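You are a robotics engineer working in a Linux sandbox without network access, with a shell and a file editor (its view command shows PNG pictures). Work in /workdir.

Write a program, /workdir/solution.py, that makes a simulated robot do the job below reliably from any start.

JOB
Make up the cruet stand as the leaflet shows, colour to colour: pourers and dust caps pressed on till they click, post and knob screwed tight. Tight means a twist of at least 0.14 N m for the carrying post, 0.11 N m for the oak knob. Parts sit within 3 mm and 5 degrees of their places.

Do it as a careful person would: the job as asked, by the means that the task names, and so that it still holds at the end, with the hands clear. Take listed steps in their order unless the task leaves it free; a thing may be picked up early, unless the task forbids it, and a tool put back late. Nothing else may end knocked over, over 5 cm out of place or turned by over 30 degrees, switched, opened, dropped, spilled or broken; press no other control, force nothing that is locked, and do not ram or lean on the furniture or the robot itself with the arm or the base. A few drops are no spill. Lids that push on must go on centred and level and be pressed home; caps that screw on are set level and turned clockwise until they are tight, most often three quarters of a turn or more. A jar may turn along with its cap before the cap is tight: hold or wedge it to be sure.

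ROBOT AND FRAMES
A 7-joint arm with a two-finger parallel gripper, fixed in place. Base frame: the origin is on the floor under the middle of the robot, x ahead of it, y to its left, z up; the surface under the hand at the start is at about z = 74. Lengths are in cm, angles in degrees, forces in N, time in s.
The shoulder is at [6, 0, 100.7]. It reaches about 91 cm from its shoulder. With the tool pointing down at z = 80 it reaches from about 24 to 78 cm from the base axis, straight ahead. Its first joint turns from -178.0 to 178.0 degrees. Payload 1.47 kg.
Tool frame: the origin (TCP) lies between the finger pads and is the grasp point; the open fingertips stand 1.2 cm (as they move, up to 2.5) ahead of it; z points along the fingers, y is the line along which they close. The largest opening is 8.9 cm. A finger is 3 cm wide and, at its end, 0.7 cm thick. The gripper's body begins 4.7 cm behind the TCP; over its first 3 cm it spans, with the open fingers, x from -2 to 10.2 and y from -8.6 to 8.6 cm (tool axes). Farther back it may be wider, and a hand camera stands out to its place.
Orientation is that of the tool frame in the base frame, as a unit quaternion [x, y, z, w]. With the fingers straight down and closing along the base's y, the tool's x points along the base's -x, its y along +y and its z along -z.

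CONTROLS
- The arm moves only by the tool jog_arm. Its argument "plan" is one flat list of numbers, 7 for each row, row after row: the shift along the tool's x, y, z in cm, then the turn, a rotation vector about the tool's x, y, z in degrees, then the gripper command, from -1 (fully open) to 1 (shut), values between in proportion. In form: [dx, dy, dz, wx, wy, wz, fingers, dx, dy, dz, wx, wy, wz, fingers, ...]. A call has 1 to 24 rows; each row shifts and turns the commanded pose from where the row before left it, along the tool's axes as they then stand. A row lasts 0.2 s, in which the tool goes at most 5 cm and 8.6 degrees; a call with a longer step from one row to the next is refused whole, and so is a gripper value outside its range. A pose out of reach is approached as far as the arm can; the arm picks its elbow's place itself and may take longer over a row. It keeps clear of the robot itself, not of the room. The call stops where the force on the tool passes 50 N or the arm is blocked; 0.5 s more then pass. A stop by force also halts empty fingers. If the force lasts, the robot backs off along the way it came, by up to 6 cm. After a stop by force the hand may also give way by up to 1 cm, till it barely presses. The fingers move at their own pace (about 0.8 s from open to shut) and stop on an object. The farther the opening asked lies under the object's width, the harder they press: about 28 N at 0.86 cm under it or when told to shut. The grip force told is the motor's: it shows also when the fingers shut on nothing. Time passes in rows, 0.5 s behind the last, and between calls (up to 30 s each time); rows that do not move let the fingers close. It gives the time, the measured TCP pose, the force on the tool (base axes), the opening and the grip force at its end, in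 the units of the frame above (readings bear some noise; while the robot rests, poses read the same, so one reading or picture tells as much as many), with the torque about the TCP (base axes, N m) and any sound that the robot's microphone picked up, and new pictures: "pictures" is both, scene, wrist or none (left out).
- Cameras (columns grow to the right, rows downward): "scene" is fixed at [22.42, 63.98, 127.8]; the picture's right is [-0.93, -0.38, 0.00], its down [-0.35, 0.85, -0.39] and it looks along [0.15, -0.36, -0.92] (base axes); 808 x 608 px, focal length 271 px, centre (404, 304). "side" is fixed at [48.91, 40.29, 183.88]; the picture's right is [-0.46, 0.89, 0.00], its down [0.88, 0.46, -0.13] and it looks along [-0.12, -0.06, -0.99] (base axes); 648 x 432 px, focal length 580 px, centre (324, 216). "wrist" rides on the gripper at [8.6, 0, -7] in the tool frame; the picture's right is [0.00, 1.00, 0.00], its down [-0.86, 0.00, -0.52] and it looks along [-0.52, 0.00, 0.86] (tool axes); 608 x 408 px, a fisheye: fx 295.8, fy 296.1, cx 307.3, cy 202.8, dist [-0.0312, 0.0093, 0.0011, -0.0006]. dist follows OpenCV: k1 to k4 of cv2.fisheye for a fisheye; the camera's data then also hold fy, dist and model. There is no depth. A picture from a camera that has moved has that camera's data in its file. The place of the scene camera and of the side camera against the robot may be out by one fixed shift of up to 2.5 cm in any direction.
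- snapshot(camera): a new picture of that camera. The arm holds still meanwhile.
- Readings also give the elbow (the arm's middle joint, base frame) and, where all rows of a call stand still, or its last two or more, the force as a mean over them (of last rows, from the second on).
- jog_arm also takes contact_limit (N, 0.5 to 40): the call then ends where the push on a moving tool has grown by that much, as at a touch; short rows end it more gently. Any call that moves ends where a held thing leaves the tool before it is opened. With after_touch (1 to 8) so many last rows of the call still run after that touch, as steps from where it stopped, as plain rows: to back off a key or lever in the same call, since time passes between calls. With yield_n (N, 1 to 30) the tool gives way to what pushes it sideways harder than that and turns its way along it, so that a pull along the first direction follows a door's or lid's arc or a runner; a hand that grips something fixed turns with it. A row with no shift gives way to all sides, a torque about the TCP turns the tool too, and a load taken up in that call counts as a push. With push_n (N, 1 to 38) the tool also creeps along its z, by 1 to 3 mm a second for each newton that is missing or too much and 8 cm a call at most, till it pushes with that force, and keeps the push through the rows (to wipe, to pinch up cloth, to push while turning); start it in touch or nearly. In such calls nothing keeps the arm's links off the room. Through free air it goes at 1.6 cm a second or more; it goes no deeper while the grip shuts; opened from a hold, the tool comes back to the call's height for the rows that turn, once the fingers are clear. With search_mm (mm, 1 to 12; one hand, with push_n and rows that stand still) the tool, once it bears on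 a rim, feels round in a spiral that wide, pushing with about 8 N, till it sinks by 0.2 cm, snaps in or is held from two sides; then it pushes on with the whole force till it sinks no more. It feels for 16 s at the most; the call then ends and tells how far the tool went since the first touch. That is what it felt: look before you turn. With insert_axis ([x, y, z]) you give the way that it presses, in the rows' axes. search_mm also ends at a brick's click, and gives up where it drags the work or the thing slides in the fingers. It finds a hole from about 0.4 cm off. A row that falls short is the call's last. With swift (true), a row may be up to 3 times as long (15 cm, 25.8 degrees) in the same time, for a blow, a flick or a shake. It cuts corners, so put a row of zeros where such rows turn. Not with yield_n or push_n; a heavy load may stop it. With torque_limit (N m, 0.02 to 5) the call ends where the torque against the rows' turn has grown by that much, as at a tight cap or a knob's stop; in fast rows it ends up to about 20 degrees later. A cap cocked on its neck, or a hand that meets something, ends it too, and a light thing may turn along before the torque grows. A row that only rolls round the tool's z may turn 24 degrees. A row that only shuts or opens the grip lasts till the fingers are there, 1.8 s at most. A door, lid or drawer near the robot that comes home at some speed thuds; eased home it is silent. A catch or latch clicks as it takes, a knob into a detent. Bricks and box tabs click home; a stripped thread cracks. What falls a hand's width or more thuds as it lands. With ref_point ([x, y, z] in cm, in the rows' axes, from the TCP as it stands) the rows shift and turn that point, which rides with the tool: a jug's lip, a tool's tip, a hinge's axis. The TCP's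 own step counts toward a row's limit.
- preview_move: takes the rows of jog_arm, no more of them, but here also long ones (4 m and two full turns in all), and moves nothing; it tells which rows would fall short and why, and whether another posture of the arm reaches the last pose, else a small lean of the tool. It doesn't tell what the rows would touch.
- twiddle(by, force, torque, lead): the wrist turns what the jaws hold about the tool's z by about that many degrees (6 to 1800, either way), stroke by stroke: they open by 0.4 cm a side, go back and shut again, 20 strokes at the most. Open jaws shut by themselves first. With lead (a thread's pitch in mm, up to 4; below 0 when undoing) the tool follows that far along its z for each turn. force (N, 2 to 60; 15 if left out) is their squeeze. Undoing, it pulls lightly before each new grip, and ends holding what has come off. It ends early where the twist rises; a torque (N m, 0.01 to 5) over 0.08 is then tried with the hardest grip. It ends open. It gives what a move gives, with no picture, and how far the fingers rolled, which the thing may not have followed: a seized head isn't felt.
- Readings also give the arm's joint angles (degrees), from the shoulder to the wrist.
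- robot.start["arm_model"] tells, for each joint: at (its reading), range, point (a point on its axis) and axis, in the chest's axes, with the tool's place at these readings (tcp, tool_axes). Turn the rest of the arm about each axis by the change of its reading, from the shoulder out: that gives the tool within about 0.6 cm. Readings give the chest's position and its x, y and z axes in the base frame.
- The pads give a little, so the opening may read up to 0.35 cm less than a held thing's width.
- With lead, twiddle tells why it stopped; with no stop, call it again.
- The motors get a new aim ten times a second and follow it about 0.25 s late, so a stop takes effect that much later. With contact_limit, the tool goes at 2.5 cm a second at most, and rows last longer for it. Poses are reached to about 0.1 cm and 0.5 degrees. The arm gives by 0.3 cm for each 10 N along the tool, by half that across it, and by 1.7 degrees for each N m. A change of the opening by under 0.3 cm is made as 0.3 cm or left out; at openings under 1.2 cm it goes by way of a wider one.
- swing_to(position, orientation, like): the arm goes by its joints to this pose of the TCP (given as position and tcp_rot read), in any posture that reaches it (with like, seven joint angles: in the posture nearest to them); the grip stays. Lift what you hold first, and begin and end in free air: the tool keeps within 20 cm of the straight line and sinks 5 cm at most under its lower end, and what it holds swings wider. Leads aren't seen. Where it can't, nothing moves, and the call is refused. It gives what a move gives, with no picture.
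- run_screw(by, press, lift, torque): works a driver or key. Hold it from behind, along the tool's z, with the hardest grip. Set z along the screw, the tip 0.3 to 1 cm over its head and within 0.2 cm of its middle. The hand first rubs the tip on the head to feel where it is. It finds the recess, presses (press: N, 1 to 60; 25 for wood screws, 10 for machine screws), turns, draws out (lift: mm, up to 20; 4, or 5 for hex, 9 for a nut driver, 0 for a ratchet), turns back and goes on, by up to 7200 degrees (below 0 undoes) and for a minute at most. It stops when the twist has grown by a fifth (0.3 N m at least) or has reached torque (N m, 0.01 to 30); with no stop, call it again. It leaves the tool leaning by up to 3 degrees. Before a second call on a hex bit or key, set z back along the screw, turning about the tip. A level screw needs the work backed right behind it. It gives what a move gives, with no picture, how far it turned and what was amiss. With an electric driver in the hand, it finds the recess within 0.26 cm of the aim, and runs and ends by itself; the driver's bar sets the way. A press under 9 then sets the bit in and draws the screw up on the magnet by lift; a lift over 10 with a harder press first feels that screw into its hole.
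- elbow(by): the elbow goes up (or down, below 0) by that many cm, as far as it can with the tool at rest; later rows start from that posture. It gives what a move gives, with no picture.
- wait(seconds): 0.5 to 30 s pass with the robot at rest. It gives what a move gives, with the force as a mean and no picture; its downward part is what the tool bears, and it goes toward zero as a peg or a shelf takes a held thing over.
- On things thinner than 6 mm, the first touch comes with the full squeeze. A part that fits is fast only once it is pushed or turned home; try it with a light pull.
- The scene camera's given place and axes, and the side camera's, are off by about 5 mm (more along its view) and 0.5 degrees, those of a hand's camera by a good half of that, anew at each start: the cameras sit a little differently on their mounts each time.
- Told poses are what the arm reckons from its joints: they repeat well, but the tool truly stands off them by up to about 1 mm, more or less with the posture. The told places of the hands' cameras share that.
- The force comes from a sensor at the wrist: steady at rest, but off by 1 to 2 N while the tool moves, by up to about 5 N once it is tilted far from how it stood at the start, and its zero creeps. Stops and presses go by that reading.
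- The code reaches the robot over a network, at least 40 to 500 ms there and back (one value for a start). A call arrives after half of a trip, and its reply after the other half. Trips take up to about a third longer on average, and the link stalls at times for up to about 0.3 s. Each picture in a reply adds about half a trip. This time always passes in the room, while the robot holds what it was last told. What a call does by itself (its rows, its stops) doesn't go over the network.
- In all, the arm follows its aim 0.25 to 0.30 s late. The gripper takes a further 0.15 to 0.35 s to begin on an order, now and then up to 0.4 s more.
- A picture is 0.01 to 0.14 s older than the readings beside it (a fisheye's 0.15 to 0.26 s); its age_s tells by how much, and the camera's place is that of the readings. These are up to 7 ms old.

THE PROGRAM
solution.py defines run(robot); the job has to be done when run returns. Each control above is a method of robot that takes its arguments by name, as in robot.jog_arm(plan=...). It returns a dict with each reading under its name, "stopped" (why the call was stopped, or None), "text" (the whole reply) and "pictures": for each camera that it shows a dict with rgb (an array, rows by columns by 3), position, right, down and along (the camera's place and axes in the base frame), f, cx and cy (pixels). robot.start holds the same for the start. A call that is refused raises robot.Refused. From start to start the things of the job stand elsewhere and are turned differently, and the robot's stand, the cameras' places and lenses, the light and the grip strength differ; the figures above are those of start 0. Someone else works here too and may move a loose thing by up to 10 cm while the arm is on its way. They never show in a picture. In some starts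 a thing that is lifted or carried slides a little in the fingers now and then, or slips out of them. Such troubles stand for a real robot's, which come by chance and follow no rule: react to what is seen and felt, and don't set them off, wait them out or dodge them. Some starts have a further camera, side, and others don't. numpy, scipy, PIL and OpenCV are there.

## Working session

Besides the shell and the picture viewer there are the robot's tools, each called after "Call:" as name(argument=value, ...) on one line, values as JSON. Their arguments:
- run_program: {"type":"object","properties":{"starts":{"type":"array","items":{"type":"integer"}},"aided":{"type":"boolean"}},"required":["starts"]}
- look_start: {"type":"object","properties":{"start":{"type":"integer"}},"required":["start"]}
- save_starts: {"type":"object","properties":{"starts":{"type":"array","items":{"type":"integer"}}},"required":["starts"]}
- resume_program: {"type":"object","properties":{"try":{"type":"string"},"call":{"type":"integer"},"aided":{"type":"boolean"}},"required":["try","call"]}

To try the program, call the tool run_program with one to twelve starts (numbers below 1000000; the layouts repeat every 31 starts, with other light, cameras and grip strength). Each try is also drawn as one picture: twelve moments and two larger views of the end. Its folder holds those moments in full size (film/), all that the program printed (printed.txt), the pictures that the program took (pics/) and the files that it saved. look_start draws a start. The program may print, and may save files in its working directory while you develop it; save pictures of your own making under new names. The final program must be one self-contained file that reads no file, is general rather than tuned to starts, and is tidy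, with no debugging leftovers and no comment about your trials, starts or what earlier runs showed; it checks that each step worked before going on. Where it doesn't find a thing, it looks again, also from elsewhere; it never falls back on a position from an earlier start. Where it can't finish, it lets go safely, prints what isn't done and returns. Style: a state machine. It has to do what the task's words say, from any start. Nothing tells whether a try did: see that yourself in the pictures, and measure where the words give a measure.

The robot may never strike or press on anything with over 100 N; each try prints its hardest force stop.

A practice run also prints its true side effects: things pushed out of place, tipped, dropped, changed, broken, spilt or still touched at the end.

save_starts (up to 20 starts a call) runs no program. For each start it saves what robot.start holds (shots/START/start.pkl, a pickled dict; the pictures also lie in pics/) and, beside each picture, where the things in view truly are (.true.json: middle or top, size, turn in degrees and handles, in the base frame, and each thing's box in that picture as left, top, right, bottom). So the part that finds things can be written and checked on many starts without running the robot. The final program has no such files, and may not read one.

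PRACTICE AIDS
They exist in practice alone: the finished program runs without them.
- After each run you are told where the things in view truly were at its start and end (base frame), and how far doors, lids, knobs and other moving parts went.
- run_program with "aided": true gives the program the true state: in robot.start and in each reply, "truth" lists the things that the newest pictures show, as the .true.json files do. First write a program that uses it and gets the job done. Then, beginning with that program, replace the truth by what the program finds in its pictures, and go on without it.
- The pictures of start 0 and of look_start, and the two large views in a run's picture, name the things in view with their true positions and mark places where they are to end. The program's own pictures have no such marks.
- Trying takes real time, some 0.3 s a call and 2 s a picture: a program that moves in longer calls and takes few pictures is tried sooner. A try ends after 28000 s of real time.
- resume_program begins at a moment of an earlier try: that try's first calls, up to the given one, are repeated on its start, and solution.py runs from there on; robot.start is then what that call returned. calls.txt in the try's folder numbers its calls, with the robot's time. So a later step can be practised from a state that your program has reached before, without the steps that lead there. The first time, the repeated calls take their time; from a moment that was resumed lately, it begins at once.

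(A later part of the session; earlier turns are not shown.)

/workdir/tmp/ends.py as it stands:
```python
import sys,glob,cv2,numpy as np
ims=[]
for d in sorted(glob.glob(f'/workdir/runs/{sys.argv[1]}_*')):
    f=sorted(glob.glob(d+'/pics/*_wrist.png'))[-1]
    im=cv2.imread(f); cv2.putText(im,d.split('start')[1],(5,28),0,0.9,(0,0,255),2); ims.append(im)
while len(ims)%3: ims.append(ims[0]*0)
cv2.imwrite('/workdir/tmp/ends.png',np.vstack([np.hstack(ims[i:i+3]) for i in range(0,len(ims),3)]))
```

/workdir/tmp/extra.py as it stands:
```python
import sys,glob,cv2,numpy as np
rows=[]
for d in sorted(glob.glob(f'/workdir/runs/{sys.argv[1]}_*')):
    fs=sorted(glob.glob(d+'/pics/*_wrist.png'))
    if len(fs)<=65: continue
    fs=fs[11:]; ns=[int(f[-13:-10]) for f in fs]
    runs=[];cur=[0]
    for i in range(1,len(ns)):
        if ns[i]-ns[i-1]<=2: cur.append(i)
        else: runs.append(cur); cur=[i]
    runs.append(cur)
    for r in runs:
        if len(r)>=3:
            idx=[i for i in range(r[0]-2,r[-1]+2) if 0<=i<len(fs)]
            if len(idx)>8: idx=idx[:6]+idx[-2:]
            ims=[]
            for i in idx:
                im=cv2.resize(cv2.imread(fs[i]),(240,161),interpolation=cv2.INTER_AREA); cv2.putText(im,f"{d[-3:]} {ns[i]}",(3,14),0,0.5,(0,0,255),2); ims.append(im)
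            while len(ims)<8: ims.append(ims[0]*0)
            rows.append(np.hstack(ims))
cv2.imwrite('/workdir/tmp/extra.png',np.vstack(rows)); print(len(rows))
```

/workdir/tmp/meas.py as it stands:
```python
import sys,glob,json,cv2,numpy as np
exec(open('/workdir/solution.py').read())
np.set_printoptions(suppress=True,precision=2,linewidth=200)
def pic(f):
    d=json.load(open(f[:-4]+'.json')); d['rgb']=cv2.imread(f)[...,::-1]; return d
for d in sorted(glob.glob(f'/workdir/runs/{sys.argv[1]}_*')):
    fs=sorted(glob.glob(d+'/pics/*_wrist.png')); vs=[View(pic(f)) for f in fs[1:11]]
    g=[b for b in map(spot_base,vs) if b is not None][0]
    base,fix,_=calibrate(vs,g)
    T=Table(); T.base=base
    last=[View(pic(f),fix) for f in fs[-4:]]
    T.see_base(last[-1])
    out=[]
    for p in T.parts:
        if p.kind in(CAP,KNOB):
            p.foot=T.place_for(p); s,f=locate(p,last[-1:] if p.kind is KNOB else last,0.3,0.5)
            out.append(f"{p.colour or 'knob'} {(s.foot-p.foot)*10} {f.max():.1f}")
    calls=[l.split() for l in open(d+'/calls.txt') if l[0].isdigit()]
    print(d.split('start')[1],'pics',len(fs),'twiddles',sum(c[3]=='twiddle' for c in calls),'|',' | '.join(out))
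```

View /workdir/tmp/extra.png

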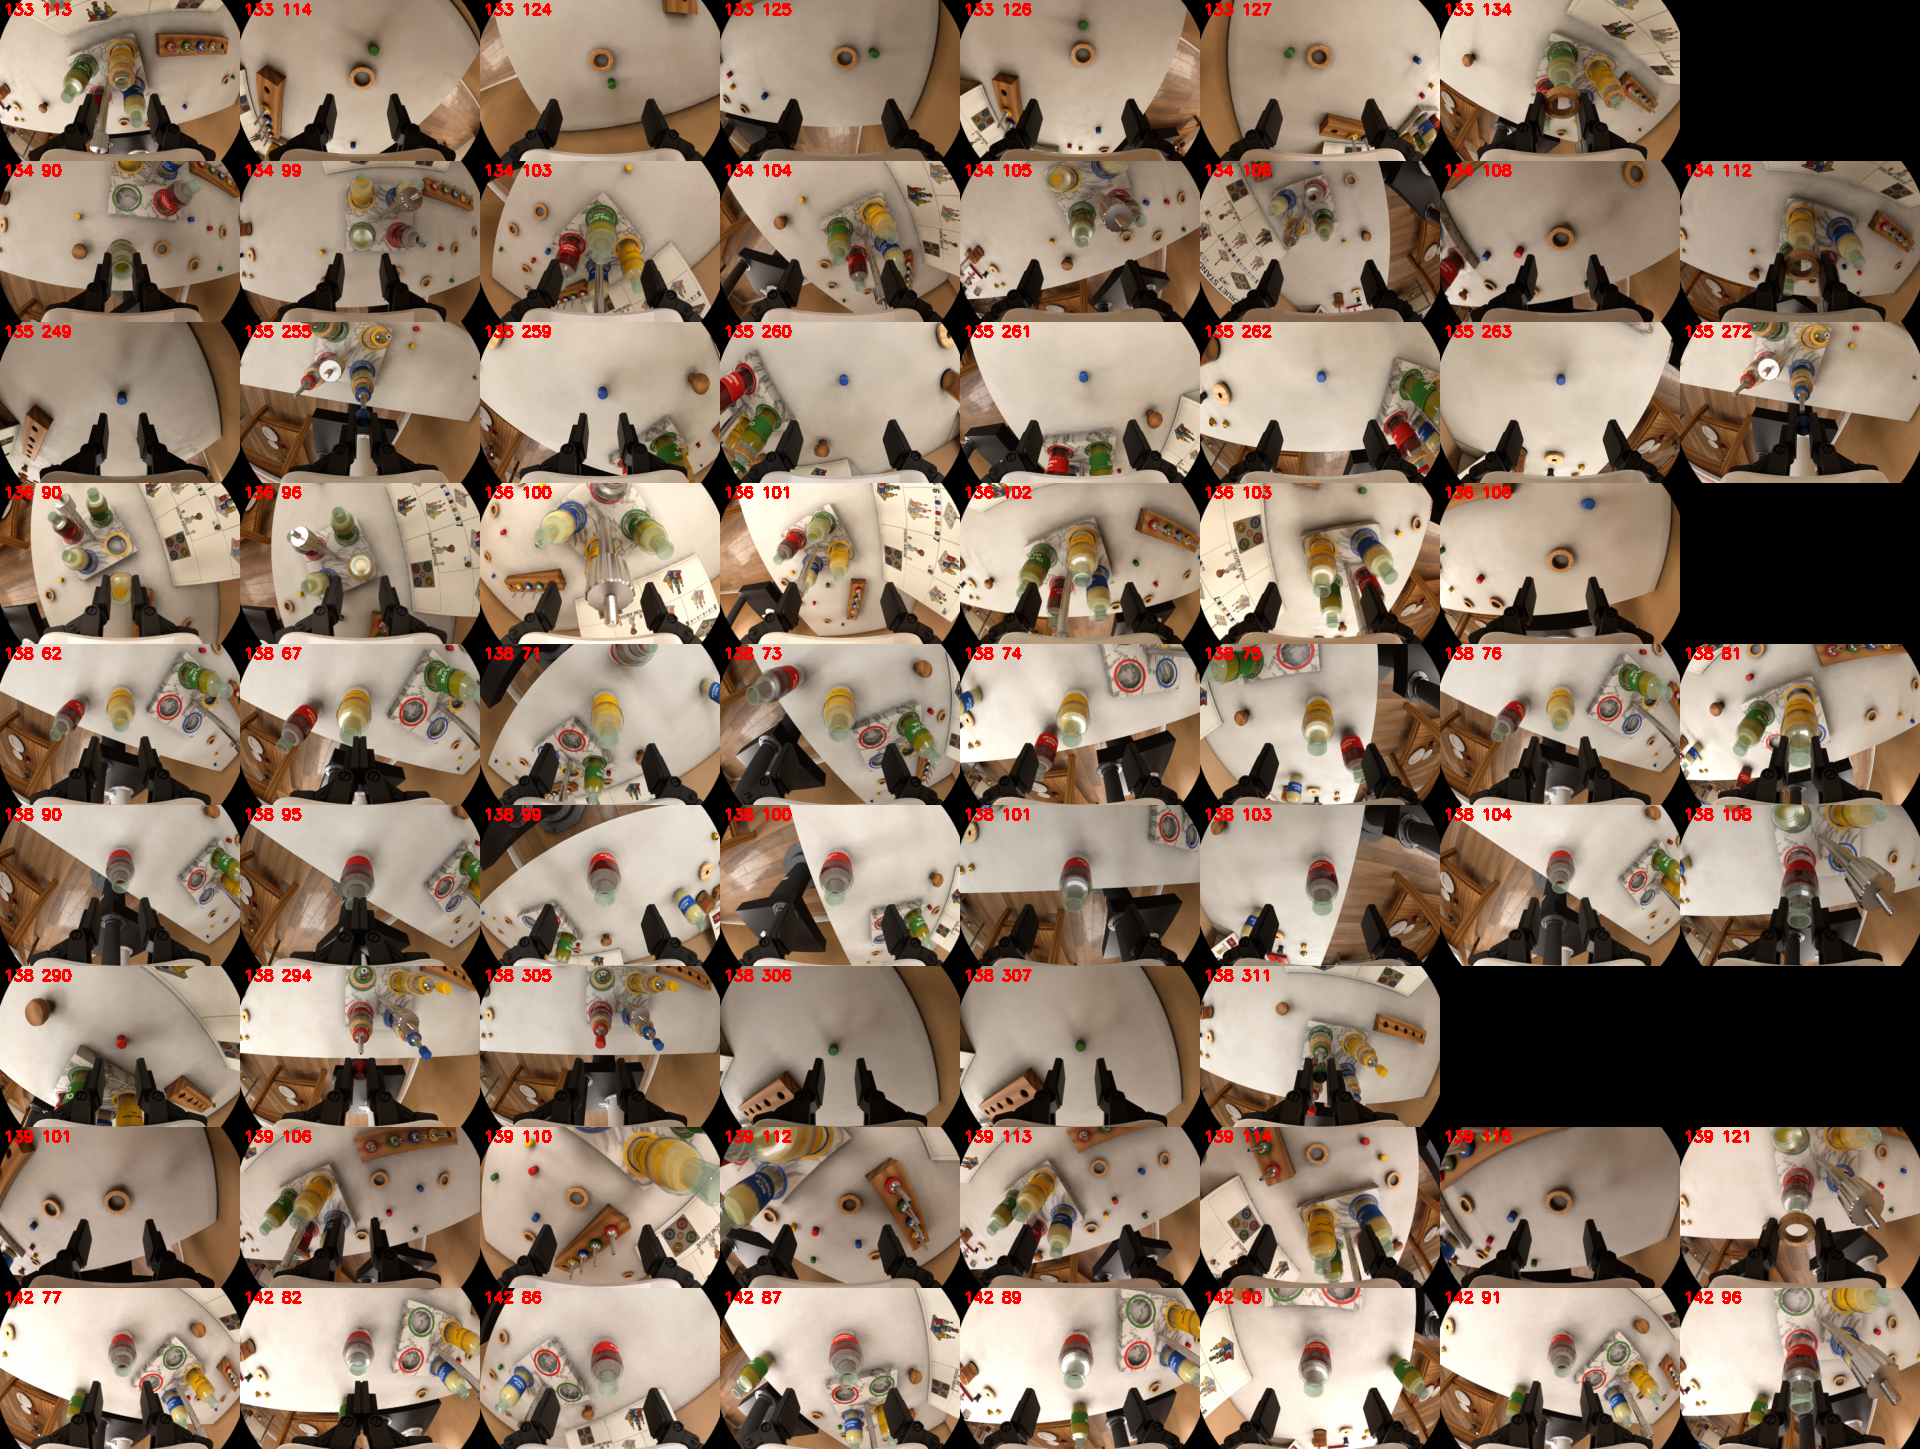

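Call:
run_program(starts=[143,144,145,146,147,148,149,150,151,152,153,154])

```text
start 143: the program ran to its end; ended at 945 s after 320 calls; force stops 0; side effects: none; picture: runs/059_start143/film.png
truly, at the start (base frame, cm): marble cruet base middle [49.4, 21.1, 76.1], turned -89.0 degrees; olive oil cruet middle [32.6, 31.4, 80.9], turned -106.0 degrees; cork drip collar middle [44.6, -2.1, 74.5], turned 161.0 degrees; sunflower oil cruet middle [30.8, 17.7, 80.9], turned -146.0 degrees; cork drip collar middle [34.5, 2.3, 74.5], turned 60.0 degrees; wine vinegar cruet middle [52.3, 37.7, 80.9], turned 95.0 degrees; cork drip collar middle [33.2, -20.6, 74.5], turned -86.0 degrees; rice vinegar cruet middle [64.3, 29.8, 80.9], turned -137.0 degrees; cork drip collar middle [52.7, -25.9, 74.5], turned -38.0 degrees; carrying post middle [65.2, -20.0, 84.7], turned -178.0 degrees; green pourer middle [64.6, -5.8, 79.0], turned -88.0 degrees; green dust cap middle [49.7, 5.8, 74.9], turned 144.0 degrees; yellow pourer middle [64.9, -14.8, 79.0], turned -88.0 degrees; yellow dust cap middle [61.7, -29.1, 74.9], turned 30.0 degrees; red pourer middle [64.4, -1.3, 79.0], turned -88.0 degrees; red dust cap middle [38.6, -9.5, 74.9], turned -4.0 degrees
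truly, at the end (base frame, cm): marble cruet base middle [49.4, 21.1, 76.1], turned -89.0 degrees; olive oil cruet middle [54.0, 25.8, 82.1], turned -128.0 degrees; cork drip collar middle [44.6, 25.8, 86.9], turned -162.0 degrees; sunflower oil cruet middle [54.1, 16.4, 82.1], turned 157.0 degrees; cork drip collar middle [44.7, 16.4, 86.9], turned 58.0 degrees; wine vinegar cruet middle [44.7, 25.7, 82.1], turned 50.0 degrees; cork drip collar middle [54.0, 25.8, 86.9], turned -20.0 degrees; rice vinegar cruet middle [44.7, 16.4, 82.1], turned -161.0 degrees; cork drip collar middle [54.1, 16.3, 86.9], turned -32.0 degrees; carrying post middle [49.4, 21.1, 87.0], turned -132.0 degrees; green pourer middle [54.0, 25.8, 90.8], turned -4.0 degrees; green dust cap middle [54.0, 25.8, 93.9], turned 165.0 degrees; yellow pourer middle [54.1, 16.4, 90.8], turned -86.0 degrees; yellow dust cap middle [54.1, 16.4, 93.9], turned 66.0 degrees; red pourer middle [44.7, 25.7, 90.8], turned -92.0 degrees; red dust cap middle [44.7, 25.7, 93.9], turned 18.0 degrees

start 144: the program ran to its end; ended at 894 s after 274 calls; force stops 0; side effects: none; picture: runs/059_start144/film.png
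truly, at the start (base frame, cm): marble cruet base middle [29.3, 40.8, 76.1], turned 30.0 degrees; olive oil cruet middle [34.6, 59.5, 80.9], turned -98.0 degrees; cork drip collar middle [59.0, 1.7, 74.5], turned -89.0 degrees; sunflower oil cruet middle [10.6, 37.9, 80.9], turned -42.0 degrees; cork drip collar middle [52.5, 12.3, 74.5], turned -105.0 degrees; wine vinegar cruet middle [11.6, 57.8, 80.9], turned -66.0 degrees; cork drip collar middle [42.6, 31.2, 74.5], turned 134.0 degrees; rice vinegar cruet middle [9.6, 70.9, 80.9], turned 131.0 degrees; cork drip collar middle [39.7, 12.5, 74.5], turned 54.0 degrees; carrying post middle [69.4, 21.3, 84.7], turned -133.0 degrees; green pourer middle [58.9, 31.0, 79.0], turned -43.0 degrees; green dust cap middle [30.5, 21.0, 74.9], turned 7.0 degrees; yellow pourer middle [65.5, 24.9, 79.0], turned -43.0 degrees; yellow dust cap middle [62.3, 19.1, 74.9], turned -118.0 degrees; red pourer middle [55.6, 34.1, 79.0], turned -43.0 degrees; red dust cap middle [51.0, 21.7, 74.9], turned 51.0 degrees
truly, at the end (base frame, cm): marble cruet base middle [29.3, 40.8, 76.1], turned 30.0 degrees; olive oil cruet middle [22.9, 42.5, 82.1], turned -93.0 degrees; cork drip collar middle [22.9, 42.5, 86.9], turned -24.0 degrees; sunflower oil cruet middle [31.1, 47.2, 82.1], turned -63.0 degrees; cork drip collar middle [31.1, 47.2, 86.9], turned -58.0 degrees; wine vinegar cruet middle [27.6, 34.5, 82.1], turned -112.0 degrees; cork drip collar middle [35.7, 39.2, 86.9], turned 167.0 degrees; rice vinegar cruet middle [35.8, 39.2, 82.1], turned 127.0 degrees; cork drip collar middle [27.7, 34.5, 86.9], turned 72.0 degrees; carrying post middle [29.3, 40.8, 87.0], turned -98.0 degrees; green pourer middle [22.9, 42.5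, 90.8], turned -57.0 degrees; green dust cap middle [22.9, 42.5, 93.9], turned -5.0 degrees; yellow pourer middle [31.1, 47.2, 90.8], turned 36.0 degrees; yellow dust cap middle [31.1, 47.2, 93.9], turned -75.0 degrees; red pourer middle [27.6, 34.5, 90.8], turned 19.0 degrees; red dust cap middle [27.6, 34.5, 93.9], turned 83.0 degrees

start 145: the program ran to its end; ended at 909 s after 294 calls; force stops 0; side effects: none; picture: runs/059_start145/film.png
truly, at the start (base frame, cm): marble cruet base middle [3.9, 56.5, 76.1], turned -5.0 degrees; olive oil cruet middle [-16.7, 67.2, 80.9], turned 133.0 degrees; cork drip collar middle [34.4, 36.6, 74.5], turned 167.0 degrees; sunflower oil cruet middle [-13.0, 34.5, 80.9], turned 77.0 degrees; cork drip collar middle [28.0, 45.0, 74.5], turned 14.0 degrees; wine vinegar cruet middle [-4.5, 36.3, 80.9], turned 105.0 degrees; cork drip collar middle [18.8, 48.6, 74.5], turned -12.0 degrees; rice vinegar cruet middle [-13.0, 42.8, 80.9], turned 34.0 degrees; cork drip collar middle [15.6, 41.2, 74.5], turned 100.0 degrees; carrying post middle [42.8, 62.5, 84.7], turned -90.0 degrees; green pourer middle [28.5, 62.7, 79.0], turned 0.0 degrees; green dust cap middle [19.8, 56.2, 74.9], turned 116.0 degrees; yellow pourer middle [37.5, 62.6, 79.0], turned 0.0 degrees; yellow dust cap middle [56.5, 52.5, 74.9], turned -88.0 degrees; red pourer middle [24.0, 62.7, 79.0], turned 0.0 degrees; red dust cap middle [32.3, 76.4, 74.9], turned -93.0 degrees
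truly, at the end (base frame, cm): marble cruet base middle [3.9, 56.5, 76.1], turned -5.0 degrees; olive oil cruet middle [-0.3, 61.7, 82.1], turned 122.0 degrees; cork drip collar middle [-0.3, 61.7, 86.9], turned -149.0 degrees; sunflower oil cruet middle [8.9, 60.9, 82.1], turned 25.0 degrees; cork drip collar middle [8.9, 61.0, 86.9], turned 22.0 degrees; wine vinegar cruet middle [-1.2, 52.3, 82.1], turned 76.0 degrees; cork drip collar middle [-1.2, 52.3, 86.9], turned 21.0 degrees; rice vinegar cruet middle [8.2, 51.4, 82.1], turned 8.0 degrees; cork drip collar middle [8.2, 51.5, 86.9], turned 112.0 degrees; carrying post middle [3.9, 56.5, 87.0], turned -66.0 degrees; green pourer middle [-0.3, 61.7, 90.8], turned 64.0 degrees; green dust cap middle [-0.3, 61.7, 93.9], turned 136.0 degrees; yellow pourer middle [8.9, 60.9, 90.8], turned 53.0 degrees; yellow dust cap middle [8.9, 60.9, 93.9], turned -57.0 degrees; red pourer middle [-1.2, 52.3, 90.8], turned -11.0 degrees; red dust cap middle [-1.2, 52.3, 93.9], turned -66.0 degrees

start 146: the program ran to its end; ended at 906 s after 284 calls; force stops 0; side effects: none; picture: runs/059_start146/film.png
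truly, at the start (base frame, cm): marble cruet base middle [7.8, 51.2, 76.1], turned -3.0 degrees; olive oil cruet middle [5.2, 34.0, 80.9], turned 150.0 degrees; cork drip collar middle [18.6, 31.5, 74.5], turned 12.0 degrees; sunflower oil cruet middle [-20.2, 45.5, 80.9], turned 115.0 degrees; cork drip collar middle [51.2, 55.3, 74.5], turned 136.0 degrees; wine vinegar cruet middle [-6.8, 31.3, 80.9], turned 83.0 degrees; cork drip collar middle [54.5, 43.6, 74.5], turned -179.0 degrees; rice vinegar cruet middle [-18.8, 57.1, 80.9], turned -140.0 degrees; cork drip collar middle [26.8, 34.6, 74.5], turned -6.0 degrees; carrying post middle [42.3, 57.5, 84.7], turned -90.0 degrees; green pourer middle [28.0, 57.5, 79.0], turned 0.0 degrees; green dust cap middle [27.7, 72.8, 74.9], turned 168.0 degrees; yellow pourer middle [37.0, 57.5, 79.0], turned 0.0 degrees; yellow dust cap middle [-9.2, 48.0, 74.9], turned -132.0 degrees; red pourer middle [23.5, 57.5, 79.0], turned 0.0 degrees; red dust cap middle [26.6, 65.2, 74.9], turned -7.0 degrees
truly, at the end (base frame, cm): marble cruet base middle [7.8, 51.2, 76.1], turned -3.0 degrees; olive oil cruet middle [3.3, 56.2, 82.1], turned 150.0 degrees; cork drip collar middle [12.3, 46.2, 86.9], turned 27.0 degrees; sunflower oil cruet middle [12.6, 55.7, 82.1], turned 68.0 degrees; cork drip collar middle [12.7, 55.7, 86.9], turned 169.0 degrees; wine vinegar cruet middle [2.8, 46.8, 82.1], turned -15.0 degrees; cork drip collar middle [3.4, 56.1, 86.9], turned -127.0 degrees; rice vinegar cruet middle [12.3, 46.2, 82.1], turned -170.0 degrees; cork drip collar middle [2.8, 46.7, 86.9], turned 19.0 degrees; carrying post middle [7.8, 51.2, 87.0], turned -60.0 degrees; green pourer middle [3.3, 56.2, 90.8], turned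 72.0 degrees; green dust cap middle [3.3, 56.2, 93.9], turned -173.0 degrees; yellow pourer middle [12.6, 55.7, 90.8], turned 40.0 degrees; yellow dust cap middle [12.6, 55.7, 93.9], turned -157.0 degrees; red pourer middle [2.8, 46.8, 90.8], turned 0.0 degrees; red dust cap middle [2.8, 46.8, 93.9], turned 14.0 degrees

start 147: the program ran to its end; ended at 918 s after 285 calls; force stops 0; side effects: none; picture: runs/059_start147/film.png
truly, at the start (base frame, cm): marble cruet base middle [32.4, 37.9, 76.1], turned -123.0 degrees; olive oil cruet middle [9.8, 56.0, 80.9], turned -90.0 degrees; cork drip collar middle [53.3, 46.1, 74.5], turned -17.0 degrees; sunflower oil cruet middle [39.6, 55.5, 80.9], turned 33.0 degrees; cork drip collar middle [54.1, 23.5, 74.5], turned 127.0 degrees; wine vinegar cruet middle [24.5, 51.8, 80.9], turned 75.0 degrees; cork drip collar middle [76.0, 34.7, 74.5], turned 136.0 degrees; rice vinegar cruet middle [34.1, 61.0, 80.9], turned 146.0 degrees; cork drip collar middle [47.1, 26.0, 74.5], turned -19.0 degrees; carrying post middle [70.7, 18.5, 84.7], turned -146.0 degrees; green pourer middle [62.7, 30.3, 79.0], turned -56.0 degrees; green dust cap middle [60.4, 12.6, 74.9], turned -108.0 degrees; yellow pourer middle [67.8, 22.8, 79.0], turned -56.0 degrees; yellow dust cap middle [37.2, 20.7, 74.9], turned -133.0 degrees; red pourer middle [60.1, 34.0, 79.0], turned -56.0 degrees; red dust cap middle [60.3, -0.1, 74.9], turned -114.0 degrees
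truly, at the end (base frame, cm): marble cruet base middle [32.4, 37.9, 76.1], turned -122.0 degrees; olive oil cruet middle [38.9, 39.3, 82.1], turned -137.0 degrees; cork drip collar middle [26.0, 36.6, 86.9], turned 9.0 degrees; sunflower oil cruet middle [33.8, 31.5, 82.1], turned 30.0 degrees; cork drip collar middle [30.9, 44.4, 86.9], turned -149.0 degrees; wine vinegar cruet middle [31.0, 44.5, 82.1], turned 65.0 degrees; cork drip collar middle [38.8, 39.3, 86.9], turned -121.0 degrees; rice vinegar cruet middle [25.9, 36.6, 82.1], turned 133.0 degrees; cork drip collar middle [33.8, 31.5, 86.9], turned -3.0 degrees; carrying post middle [32.4, 37.9, 87.0], turned -102.0 degrees; green pourer middle [38.9, 39.3, 90.8], turned 3.0 degrees; green dust cap middle [38.9, 39.3, 93.9], turned -71.0 degrees; yellow pourer middle [33.8, 31.5, 90.8], turned -28.0 degrees; yellow dust cap middle [33.8, 31.5, 93.9], turned -119.0 degrees; red pourer middle [31.0, 44.5, 90.8], turned -27.0 degrees; red dust cap middle [31.0, 44.5, 93.9], turned -53.0 degrees

start 148: the program ran to its end; ended at 906 s after 292 calls; force stops 0; side effects: none; picture: runs/059_start148/film.png
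truly, at the start (base frame, cm): marble cruet base middle [32.3, 50.8, 76.1], turned 39.0 degrees; olive oil cruet middle [38.3, 65.4, 80.9], turned 152.0 degrees; cork drip collar middle [45.6, 33.0, 74.5], turned -100.0 degrees; sunflower oil cruet middle [24.0, 37.6, 80.9], turned 172.0 degrees; cork drip collar middle [38.8, 28.7, 74.5], turned -41.0 degrees; wine vinegar cruet middle [2.5, 67.1, 80.9], turned 131.0 degrees; cork drip collar middle [74.4, 11.1, 74.5], turned 107.0 degrees; rice vinegar cruet middle [8.9, 50.1, 80.9], turned -163.0 degrees; cork drip collar middle [59.1, 16.9, 74.5], turned -85.0 degrees; carrying post middle [65.0, 25.8, 84.7], turned -133.0 degrees; green pourer middle [54.5, 35.5, 79.0], turned -43.0 degrees; green dust cap middle [38.5, 20.4, 74.9], turned 165.0 degrees; yellow pourer middle [61.1, 29.4, 79.0], turned -43.0 degrees; yellow dust cap middle [71.0, 46.2, 74.9], turned 110.0 degrees; red pourer middle [51.2, 38.5, 79.0], turned -43.0 degrees; red dust cap middle [53.9, 1.3, 74.9], turned 97.0 degrees
truly, at the end (base frame, cm): marble cruet base middle [32.3, 50.8, 76.1], turned 39.0 degrees; olive oil cruet middle [25.7, 51.5, 82.1], turned 127.0 degrees; cork drip collar middle [38.9, 50.3, 86.9], turned -139.0 degrees; sunflower oil cruet middle [33.0, 57.5, 82.1], turned 172.0 degrees; cork drip collar middle [31.7, 44.3, 86.9], turned -33.0 degrees; wine vinegar cruet middle [31.7, 44.2, 82.1], turned 88.0 degrees; cork drip collar middle [25.6, 51.5, 86.9], turned 127.0 degrees; rice vinegar cruet middle [38.9, 50.2, 82.1], turned 137.0 degrees; cork drip collar middle [33.0, 57.4, 86.9], turned -38.0 degrees; carrying post middle [32.3, 50.8, 87.0], turned -94.0 degrees; green pourer middle [25.7,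 51.5, 90.8], turned -50.0 degrees; green dust cap middle [25.7, 51.5, 93.9], turned 172.0 degrees; yellow pourer middle [33.0, 57.5, 90.8], turned 33.0 degrees; yellow dust cap middle [33.0, 57.5, 93.9], turned 140.0 degrees; red pourer middle [31.7, 44.2, 90.8], turned 27.0 degrees; red dust cap middle [31.7, 44.2, 93.9], turned 156.0 degrees

start 149: the program ran to its end; ended at 963 s after 285 calls; force stops 0; side effects: none; picture: runs/059_start149/film.png
truly, at the start (base frame, cm): marble cruet base middle [2.6, 62.9, 76.1], turned 94.0 degrees; olive oil cruet middle [-12.6, 61.5, 80.9], turned 71.0 degrees; cork drip collar middle [4.2, 35.8, 74.5], turned -160.0 degrees; sunflower oil cruet middle [-11.0, 48.5, 80.9], turned -107.0 degrees; cork drip collar middle [51.7, 40.2, 74.5], turned 47.0 degrees; wine vinegar cruet middle [0.5, 43.4, 80.9], turned -109.0 degrees; cork drip collar middle [20.5, 41.8, 74.5], turned 131.0 degrees; rice vinegar cruet middle [-12.6, 70.1, 80.9], turned 61.0 degrees; cork drip collar middle [24.0, 51.9, 74.5], turned 85.0 degrees; carrying post middle [45.3, 66.3, 84.7], turned -83.0 degrees; green pourer middle [31.1, 64.5, 79.0], turned 7.0 degrees; green dust cap middle [20.2, 67.2, 74.9], turned 2.0 degrees; yellow pourer middle [40.0, 65.6, 79.0], turned 7.0 degrees; yellow dust cap middle [17.9, 50.3, 74.9], turned 0.0 degrees; red pourer middle [26.6, 64.0, 79.0], turned 7.0 degrees; red dust cap middle [35.3, 47.5, 74.9], turned 50.0 degrees
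truly, at the end (base frame, cm): marble cruet base middle [2.6, 62.9, 76.1], turned 94.0 degrees; olive oil cruet middle [-1.8, 57.8, 82.1], turned 51.0 degrees; cork drip collar middle [-2.4, 67.3, 86.9], turned -155.0 degrees; sunflower oil cruet middle [-2.4, 67.3, 82.1], turned -119.0 degrees; cork drip collar middle [-1.8, 57.9, 86.9], turned 94.0 degrees; wine vinegar cruet middle [7.7, 58.5, 82.1], turned -118.0 degrees; cork drip collar middle [7.7, 58.5, 86.9], turned 148.0 degrees; rice vinegar cruet middle [6.9, 68.0, 82.1], turned 25.0 degrees; cork drip collar middle [6.9, 67.9, 86.9], turned 103.0 degrees; carrying post middle [2.6, 62.9, 87.0], turned -49.0 degrees; green pourer middle [-1.8, 57.8, 90.8], turned 45.0 degrees; green dust cap middle [-1.8, 57.8, 93.9], turned 102.0 degrees; yellow pourer middle [-2.4, 67.3, 90.8], turned 42.0 degrees; yellow dust cap middle [-2.4, 67.3, 93.9], turned 21.0 degrees; red pourer middle [7.7, 58.5, 90.8], turned 24.0 degrees; red dust cap middle [7.7, 58.5, 93.9], turned 79.0 degrees

start 150: the program ran to its end; ended at 1027 s after 378 calls; force stops 0; side effects: none; picture: runs/059_start150/film.png
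truly, at the start (base frame, cm): marble cruet base middle [4.3, 49.1, 76.1], turned 57.0 degrees; olive oil cruet middle [-23.6, 62.3, 80.9], turned -82.0 degrees; cork drip collar middle [8.2, 31.1, 74.5], turned -50.0 degrees; sunflower oil cruet middle [-16.2, 57.1, 80.9], turned 95.0 degrees; cork drip collar middle [40.3, 46.5, 74.5], turned 162.0 degrees; wine vinegar cruet middle [-5.5, 31.6, 80.9], turned -100.0 degrees; cork drip collar middle [25.1, 37.5, 74.5], turned 93.0 degrees; rice vinegar cruet middle [-23.3, 36.5, 80.9], turned -174.0 degrees; cork drip collar middle [48.3, 40.3, 74.5], turned 137.0 degrees; carrying post middle [46.3, 58.0, 84.7], turned -92.0 degrees; green pourer middle [32.0, 58.6, 79.0], turned -2.0 degrees; green dust cap middle [30.7, 40.1, 74.9], turned 116.0 degrees; yellow pourer middle [41.0, 58.2, 79.0], turned -2.0 degrees; yellow dust cap middle [54.8, 36.4, 74.9], turned 96.0 degrees; red pourer middle [27.5, 58.7, 79.0], turned -2.0 degrees; red dust cap middle [41.0, 37.8, 74.9], turned -15.0 degrees
truly, at the end (base frame, cm): marble cruet base middle [4.3, 49.2, 76.1], turned 57.0 degrees; olive oil cruet middle [-2.1, 47.6, 82.1], turned -143.0 degrees; cork drip collar middle [10.7, 50.6, 86.9], turned -61.0 degrees; sunflower oil cruet middle [2.9, 55.6, 82.1], turned 77.0 degrees; cork drip collar middle [2.9, 55.6, 86.9], turned -159.0 degrees; wine vinegar cruet middle [5.8, 42.6, 82.1], turned -119.0 degrees; cork drip collar middle [5.9, 42.5, 86.9], turned 170.0 degrees; rice vinegar cruet middle [10.7, 50.6, 82.1], turned 97.0 degrees; cork drip collar middle [-2.0, 47.6, 86.9], turned -156.0 degrees; carrying post middle [4.3, 49.2, 87.0], turned -56.0 degrees; green pourer middle [-2.1, 47.6,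 90.8], turned 32.0 degrees; green dust cap middle [-2.1, 47.6, 93.9], turned 117.0 degrees; yellow pourer middle [2.9, 55.6, 90.8], turned 61.0 degrees; yellow dust cap middle [2.9, 55.6, 93.9], turned 153.0 degrees; red pourer middle [5.8, 42.6, 90.8], turned 48.0 degrees; red dust cap middle [5.8, 42.6, 93.9], turned 27.0 degrees

start 151: the program ran to its end; ended at 951 s after 264 calls; force stops 0; side effects: none; picture: runs/059_start151/film.png
truly, at the start (base frame, cm): marble cruet base middle [42.6, 5.8, 76.1], turned -173.0 degrees; olive oil cruet middle [49.3, 32.6, 80.9], turned 7.0 degrees; cork drip collar middle [38.0, -21.6, 74.5], turned 16.0 degrees; sunflower oil cruet middle [46.0, 22.5, 80.9], turned 70.0 degrees; cork drip collar middle [32.6, -9.6, 74.5], turned -142.0 degrees; wine vinegar cruet middle [36.1, 22.7, 80.9], turned -89.0 degrees; cork drip collar middle [46.7, -20.0, 74.5], turned -57.0 degrees; rice vinegar cruet middle [30.7, 40.0, 80.9], turned 21.0 degrees; cork drip collar middle [55.3, -38.8, 74.5], turned -103.0 degrees; carrying post middle [57.0, -27.8, 84.7], turned -179.0 degrees; green pourer middle [56.8, -13.5, 79.0], turned -89.0 degrees; green dust cap middle [32.9, -17.6, 74.9], turned -142.0 degrees; yellow pourer middle [56.9, -22.5, 79.0], turned -89.0 degrees; yellow dust cap middle [72.8, -14.4, 74.9], turned 30.0 degrees; red pourer middle [56.7, -9.0, 79.0], turned -89.0 degrees; red dust cap middle [58.5, 5.1, 74.9], turned 151.0 degrees
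truly, at the end (base frame, cm): marble cruet base middle [42.6, 5.8, 76.1], turned -173.0 degrees; olive oil cruet middle [48.0, 1.7, 82.1], turned -41.0 degrees; cork drip collar middle [46.7, 11.0, 86.9], turned 67.0 degrees; sunflower oil cruet middle [38.5, 0.5, 82.1], turned 41.0 degrees; cork drip collar middle [37.4, 9.8, 86.9], turned -85.0 degrees; wine vinegar cruet middle [46.7, 10.9, 82.1], turned -110.0 degrees; cork drip collar middle [38.5, 0.5, 86.9], turned -2.0 degrees; rice vinegar cruet middle [37.4, 9.8, 82.1], turned -30.0 degrees; cork drip collar middle [48.0, 1.6, 86.9], turned -73.0 degrees; carrying post middle [42.6, 5.8, 87.0], turned -142.0 degrees; green pourer middle [48.0, 1.7, 90.8], turned -32.0 degrees; green dust cap middle [48.0, 1.7, 93.9], turned -106.0 degrees; yellow pourer middle [38.5, 0.5, 90.8], turned -64.0 degrees; yellow dust cap middle [38.5, 0.5, 93.9], turned 42.0 degrees; red pourer middle [46.7, 10.9, 90.8], turned -64.0 degrees; red dust cap middle [46.7, 10.9, 93.9], turned 162.0 degrees

start 152: the program ran to its end; ended at 854 s after 262 calls; force stops 0; side effects: none; picture: runs/059_start152/film.png
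truly, at the start (base frame, cm): marble cruet base middle [47.5, 6.5, 76.1], turned -164.0 degrees; olive oil cruet middle [31.4, 12.9, 80.9], turned -45.0 degrees; cork drip collar middle [41.5, -37.0, 74.5], turned -162.0 degrees; sunflower oil cruet middle [63.2, 9.7, 80.9], turned -169.0 degrees; cork drip collar middle [31.3, 1.6, 74.5], turned 35.0 degrees; wine vinegar cruet middle [34.6, 31.2, 80.9], turned 38.0 degrees; cork drip collar middle [43.4, -12.7, 74.5], turned -152.0 degrees; rice vinegar cruet middle [49.2, 34.2, 80.9], turned 99.0 degrees; cork drip collar middle [31.8, -35.7, 74.5], turned -62.0 degrees; carrying post middle [55.6, -30.5, 84.7], turned 174.0 degrees; green pourer middle [57.2, -16.3, 79.0], turned -96.0 degrees; green dust cap middle [44.0, -22.2, 74.9], turned 127.0 degrees; yellow pourer middle [56.2, -25.3, 79.0], turned -96.0 degrees; yellow dust cap middle [42.7, -28.9, 74.9], turned 33.0 degrees; red pourer middle [57.7, -11.8, 79.0], turned -96.0 degrees; red dust cap middle [64.0, -33.7, 74.9], turned -162.0 degrees
truly, at the end (base frame, cm): marble cruet base middle [47.5, 6.5, 76.1], turned -164.0 degrees; olive oil cruet middle [53.5, 3.3, 82.1], turned -68.0 degrees; cork drip collar middle [44.4, 0.7, 86.9], turned -115.0 degrees; sunflower oil cruet middle [44.4, 0.7, 82.1], turned -177.0 degrees; cork drip collar middle [41.7, 9.8, 86.9], turned 81.0 degrees; wine vinegar cruet middle [50.6, 12.4, 82.1], turned 6.0 degrees; cork drip collar middle [50.6, 12.3, 86.9], turned -118.0 degrees; rice vinegar cruet middle [41.8, 9.7, 82.1], turned 66.0 degrees; cork drip collar middle [53.5, 3.3, 86.9], turned -4.0 degrees; carrying post middle [47.5, 6.5, 87.0], turned -149.0 degrees; green pourer middle [53.5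, 3.3, 90.8], turned -27.0 degrees; green dust cap middle [53.5, 3.3, 93.9], turned 161.0 degrees; yellow pourer middle [44.4, 0.7, 90.8], turned -69.0 degrees; yellow dust cap middle [44.4, 0.7, 93.9], turned 72.0 degrees; red pourer middle [50.6, 12.4, 90.8], turned -69.0 degrees; red dust cap middle [50.6, 12.4, 93.9], turned -116.0 degrees

start 153: the program ran to its end; ended at 1028 s after 275 calls; force stops 0; side effects: none; picture: runs/059_start153/film.png
truly, at the start (base frame, cm): marble cruet base middle [50.5, 9.7, 76.1], turned -89.0 degrees; olive oil cruet middle [40.3, 42.0, 80.9], turned -157.0 degrees; cork drip collar middle [32.8, 6.5, 74.5], turned 93.0 degrees; sunflower oil cruet middle [55.6, 44.8, 80.9], turned -55.0 degrees; cork drip collar middle [35.7, -19.9, 74.5], turned -22.0 degrees; wine vinegar cruet middle [43.0, 32.3, 80.9], turned -156.0 degrees; cork drip collar middle [41.9, -27.1, 74.5], turned 21.0 degrees; rice vinegar cruet middle [44.3, 23.3, 80.9], turned -72.0 degrees; cork drip collar middle [31.8, -39.1, 74.5], turned -115.0 degrees; carrying post middle [60.0, -28.2, 84.7], turned 177.0 degrees; green pourer middle [60.8, -13.9, 79.0], turned -93.0 degrees; green dust cap middle [36.4, -28.9, 74.9], turned 146.0 degrees; yellow pourer middle [60.3, -22.9, 79.0], turned -93.0 degrees; yellow dust cap middle [54.1, -8.5, 74.9], turned 8.0 degrees; red pourer middle [61.1, -9.4, 79.0], turned -93.0 degrees; red dust cap middle [52.2, -4.0, 74.9], turned 43.0 degrees
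truly, at the end (base frame, cm): marble cruet base middle [50.5, 9.7, 76.1], turned -89.0 degrees; olive oil cruet middle [55.2, 14.6, 82.1], turned 169.0 degrees; cork drip collar middle [46.0, 5.0, 86.9], turned -57.0 degrees; sunflower oil cruet middle [55.3, 5.1, 82.1], turned -113.0 degrees; cork drip collar middle [45.9, 14.5, 86.9], turned 14.0 degrees; wine vinegar cruet middle [45.8, 14.5, 82.1], turned 153.0 degrees; cork drip collar middle [55.3, 5.1, 86.9], turned 24.0 degrees; rice vinegar cruet middle [45.9, 5.0, 82.1], turned -96.0 degrees; cork drip collar middle [55.3, 14.6, 86.9], turned -41.0 degrees; carrying post middle [50.5, 9.7, 87.0], turned -145.0 degrees; green pourer middle [55.2, 14.6, 90.8], turned -13.0 degrees; green dust cap middle [55.2, 14.6, 93.9], turned -153.0 degrees; yellow pourer middle [55.3, 5.1, 90.8], turned -45.0 degrees; yellow dust cap middle [55.3, 5.1, 93.9], turned 24.0 degrees; red pourer middle [45.8, 14.5, 90.8], turned -93.0 degrees; red dust cap middle [45.8, 14.5, 93.9], turned 108.0 degrees

start 154: the program ran to its end; ended at 906 s after 312 calls; force stops 0; side effects: none; picture: runs/059_start154/film.png
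truly, at the start (base frame, cm): marble cruet base middle [45.0, 49.3, 76.1], turned 138.0 degrees; olive oil cruet middle [17.6, 67.0, 80.9], turned -35.0 degrees; cork drip collar middle [26.8, 46.2, 74.5], turned -30.0 degrees; sunflower oil cruet middle [30.2, 65.0, 80.9], turned 17.0 degrees; cork drip collar middle [62.3, 23.8, 74.5], turned -143.0 degrees; wine vinegar cruet middle [15.7, 53.8, 80.9], turned 71.0 degrees; cork drip collar middle [53.6, 12.5, 74.5], turned -146.0 degrees; rice vinegar cruet middle [50.3, 63.6, 80.9], turned -63.0 degrees; cork drip collar middle [58.8, 6.6, 74.5], turned 127.0 degrees; carrying post middle [71.2, 26.0, 84.7], turned -140.0 degrees; green pourer middle [62.0, 36.9, 79.0], turned -50.0 degrees; green dust cap middle [83.3, 27.0, 74.9], turned 79.0 degrees; yellow pourer middle [67.8, 30.0, 79.0], turned -50.0 degrees; yellow dust cap middle [44.8, 20.8, 74.9], turned 96.0 degrees; red pourer middle [59.1, 40.3, 79.0], turned -50.0 degrees; red dust cap middle [56.4, 17.7, 74.9], turned -46.0 degrees
truly, at the end (base frame, cm): marble cruet base middle [45.0, 49.3, 76.1], turned 138.0 degrees; olive oil cruet middle [45.3, 42.6, 82.1], turned -68.0 degrees; cork drip collar middle [44.5, 55.9, 86.9], turned -61.0 degrees; sunflower oil cruet middle [38.4, 49.0, 82.1], turned -6.0 degrees; cork drip collar middle [51.7, 49.6, 86.9], turned -128.0 degrees; wine vinegar cruet middle [51.7, 49.6, 82.1], turned 18.0 degrees; cork drip collar middle [38.4, 49.1, 86.9], turned -123.0 degrees; rice vinegar cruet middle [44.6, 55.9, 82.1], turned -141.0 degrees; cork drip collar middle [45.3, 42.6, 86.9], turned -164.0 degrees; carrying post middle [45.0, 49.3, 87.0], turned -105.0 degrees; green pourer middle [45.3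, 42.6, 90.8], turned -95.0 degrees; green dust cap middle [45.3, 42.6, 93.9], turned 107.0 degrees; yellow pourer middle [38.4, 49.0, 90.8], turned 12.0 degrees; yellow dust cap middle [38.4, 49.0, 93.9], turned 125.0 degrees; red pourer middle [51.7, 49.6, 90.8], turned -55.0 degrees; red dust cap middle [51.7, 49.6, 93.9], turned -18.0 degrees
```

```bash
cd /workdir; cat runs/059_*/printed.txt; python tmp/ends.py 059 && ./p tmp/meas.py 059; python tmp/extra.py 059
```

```text
143 pics 65 twiddles 5 | blue [0.34 0.19 0.51] 1.0 | red [ 0.48 -0.37  0.2 ] 0.9 | yellow [ 0.79 -0.78  0.53] 0.9 | green [ 0.44 -0.57  1.26] 0.7 | knob [ 0.9   0.17 -0.84] 0.7
144 pics 65 twiddles 5 | blue [0.63 0.88 0.14] 1.0 | red [-0.51  0.85 -0.13] 1.0 | yellow [1.1  0.16 0.89] 0.8 | green [-0.3   0.77  0.59] 1.0 | knob [-0.9   1.46  0.46] 0.7
145 pics 65 twiddles 5 | blue [-0.39  0.44  1.83] 0.9 | red [-1.23 -0.73 -0.85] 1.0 | yellow [-0.5   1.53  0.32] 1.0 | green [0.34 0.83 1.83] 0.8 | knob [-1.39  0.94 -0.74] 0.8
146 pics 65 twiddles 5 | blue [ 0.22 -1.94  0.31] 0.7 | red [-0.31  0.27  0.71] 0.9 | yellow [-1.17  0.74  0.58] 0.8 | green [-0.15  0.03  0.47] 0.8 | knob [-0.67  0.2  -0.39] 0.8
147 pics 65 twiddles 5 | blue [-0.    0.88  0.84] 0.9 | red [0.11 0.59 0.49] 0.8 | yellow [-0.83  1.12  1.14] 0.9 | green [ 0.03 -0.97  0.56] 1.0 | knob [-0.45  0.76 -0.21] 0.8
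148 pics 65 twiddles 5 | blue [0.28 1.59 0.76] 1.0 | red [1.19 0.11 0.42] 1.0 | yellow [-0.07  0.83  0.59] 0.8 | green [-0.03 -0.11  0.51] 1.0 | knob [-0.1   0.7  -1.15] 0.8
149 pics 65 twiddles 5 | blue [-0.47  0.99  1.16] 0.8 | red [ 0.71 -0.31  0.71] 1.0 | yellow [0.42 0.93 0.95] 1.0 | green [-1.07 -0.56  1.05] 1.0 | knob [-0.    0.8  -0.34] 0.8
150 pics 69 twiddles 5 | blue [-1.05  0.25  0.87] 1.0 | red [ 0.63 -0.72  1.39] 1.0 | yellow [-0.71  0.09  0.41] 1.0 | green [ 0.63 -0.78  0.96] 0.9 | knob [-0.7   0.78  0.08] 0.8
151 pics 65 twiddles 5 | blue [ 0.4  -0.61  1.48] 0.9 | red [ 0.33 -1.35  1.13] 0.9 | yellow [-0.05  0.15  1.38] 0.9 | green [ 1.43 -0.34  1.14] 0.9 | knob [ 1.4  -0.11  1.15] 0.7
152 pics 65 twiddles 5 | blue [1.01 0.77 0.33] 1.0 | red [-0.54  0.68  0.17] 1.0 | yellow [0.75 0.01 0.52] 1.0 | green [ 1.45 -0.21  1.25] 0.8 | knob [ 0.73  0.18 -0.47] 0.8
153 pics 67 twiddles 5 | blue [1.24 0.38 0.69] 1.0 | red [1.57 0.63 0.84] 1.0 | yellow [0.65 0.45 0.76] 0.9 | green [0.96 0.95 0.51] 0.9 | knob [ 0.83 -0.05 -0.76] 0.8
154 pics 65 twiddles 5 | blue [-0.31 -1.09  0.83] 1.0 | red [ 0.79 -1.52  0.64] 0.9 | yellow [ 0.69 -0.49  1.05] 1.0 | green [-0.2  -1.12  0.92] 0.9 | knob [ 0.58 -1.24 -0.75] 0.8
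2
```

```bash
cd /workdir && md5sum solution.py tmp/final_v3.py && wc -l solution.py && ls runs | tail -20 && ls -la tmp/ends.png tmp/extra.png
```

```text
1486669c7a527531f367301e976550bb  solution.py
1486669c7a527531f367301e976550bb  tmp/final_v3.py
1797 solution.py
058_start135
058_start136
058_start137
058_start138
058_start139
058_start140
058_start141
058_start142
059_start143
059_start144
059_start145
059_start146
059_start147
059_start148
059_start149
059_start150
059_start151
059_start152
059_start153
059_start154
-rw-r--r-- 1 agent agent 4445191 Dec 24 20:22 tmp/ends.png
-rw-r--r-- 1 agent agent  915585 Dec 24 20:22 tmp/extra.png
```

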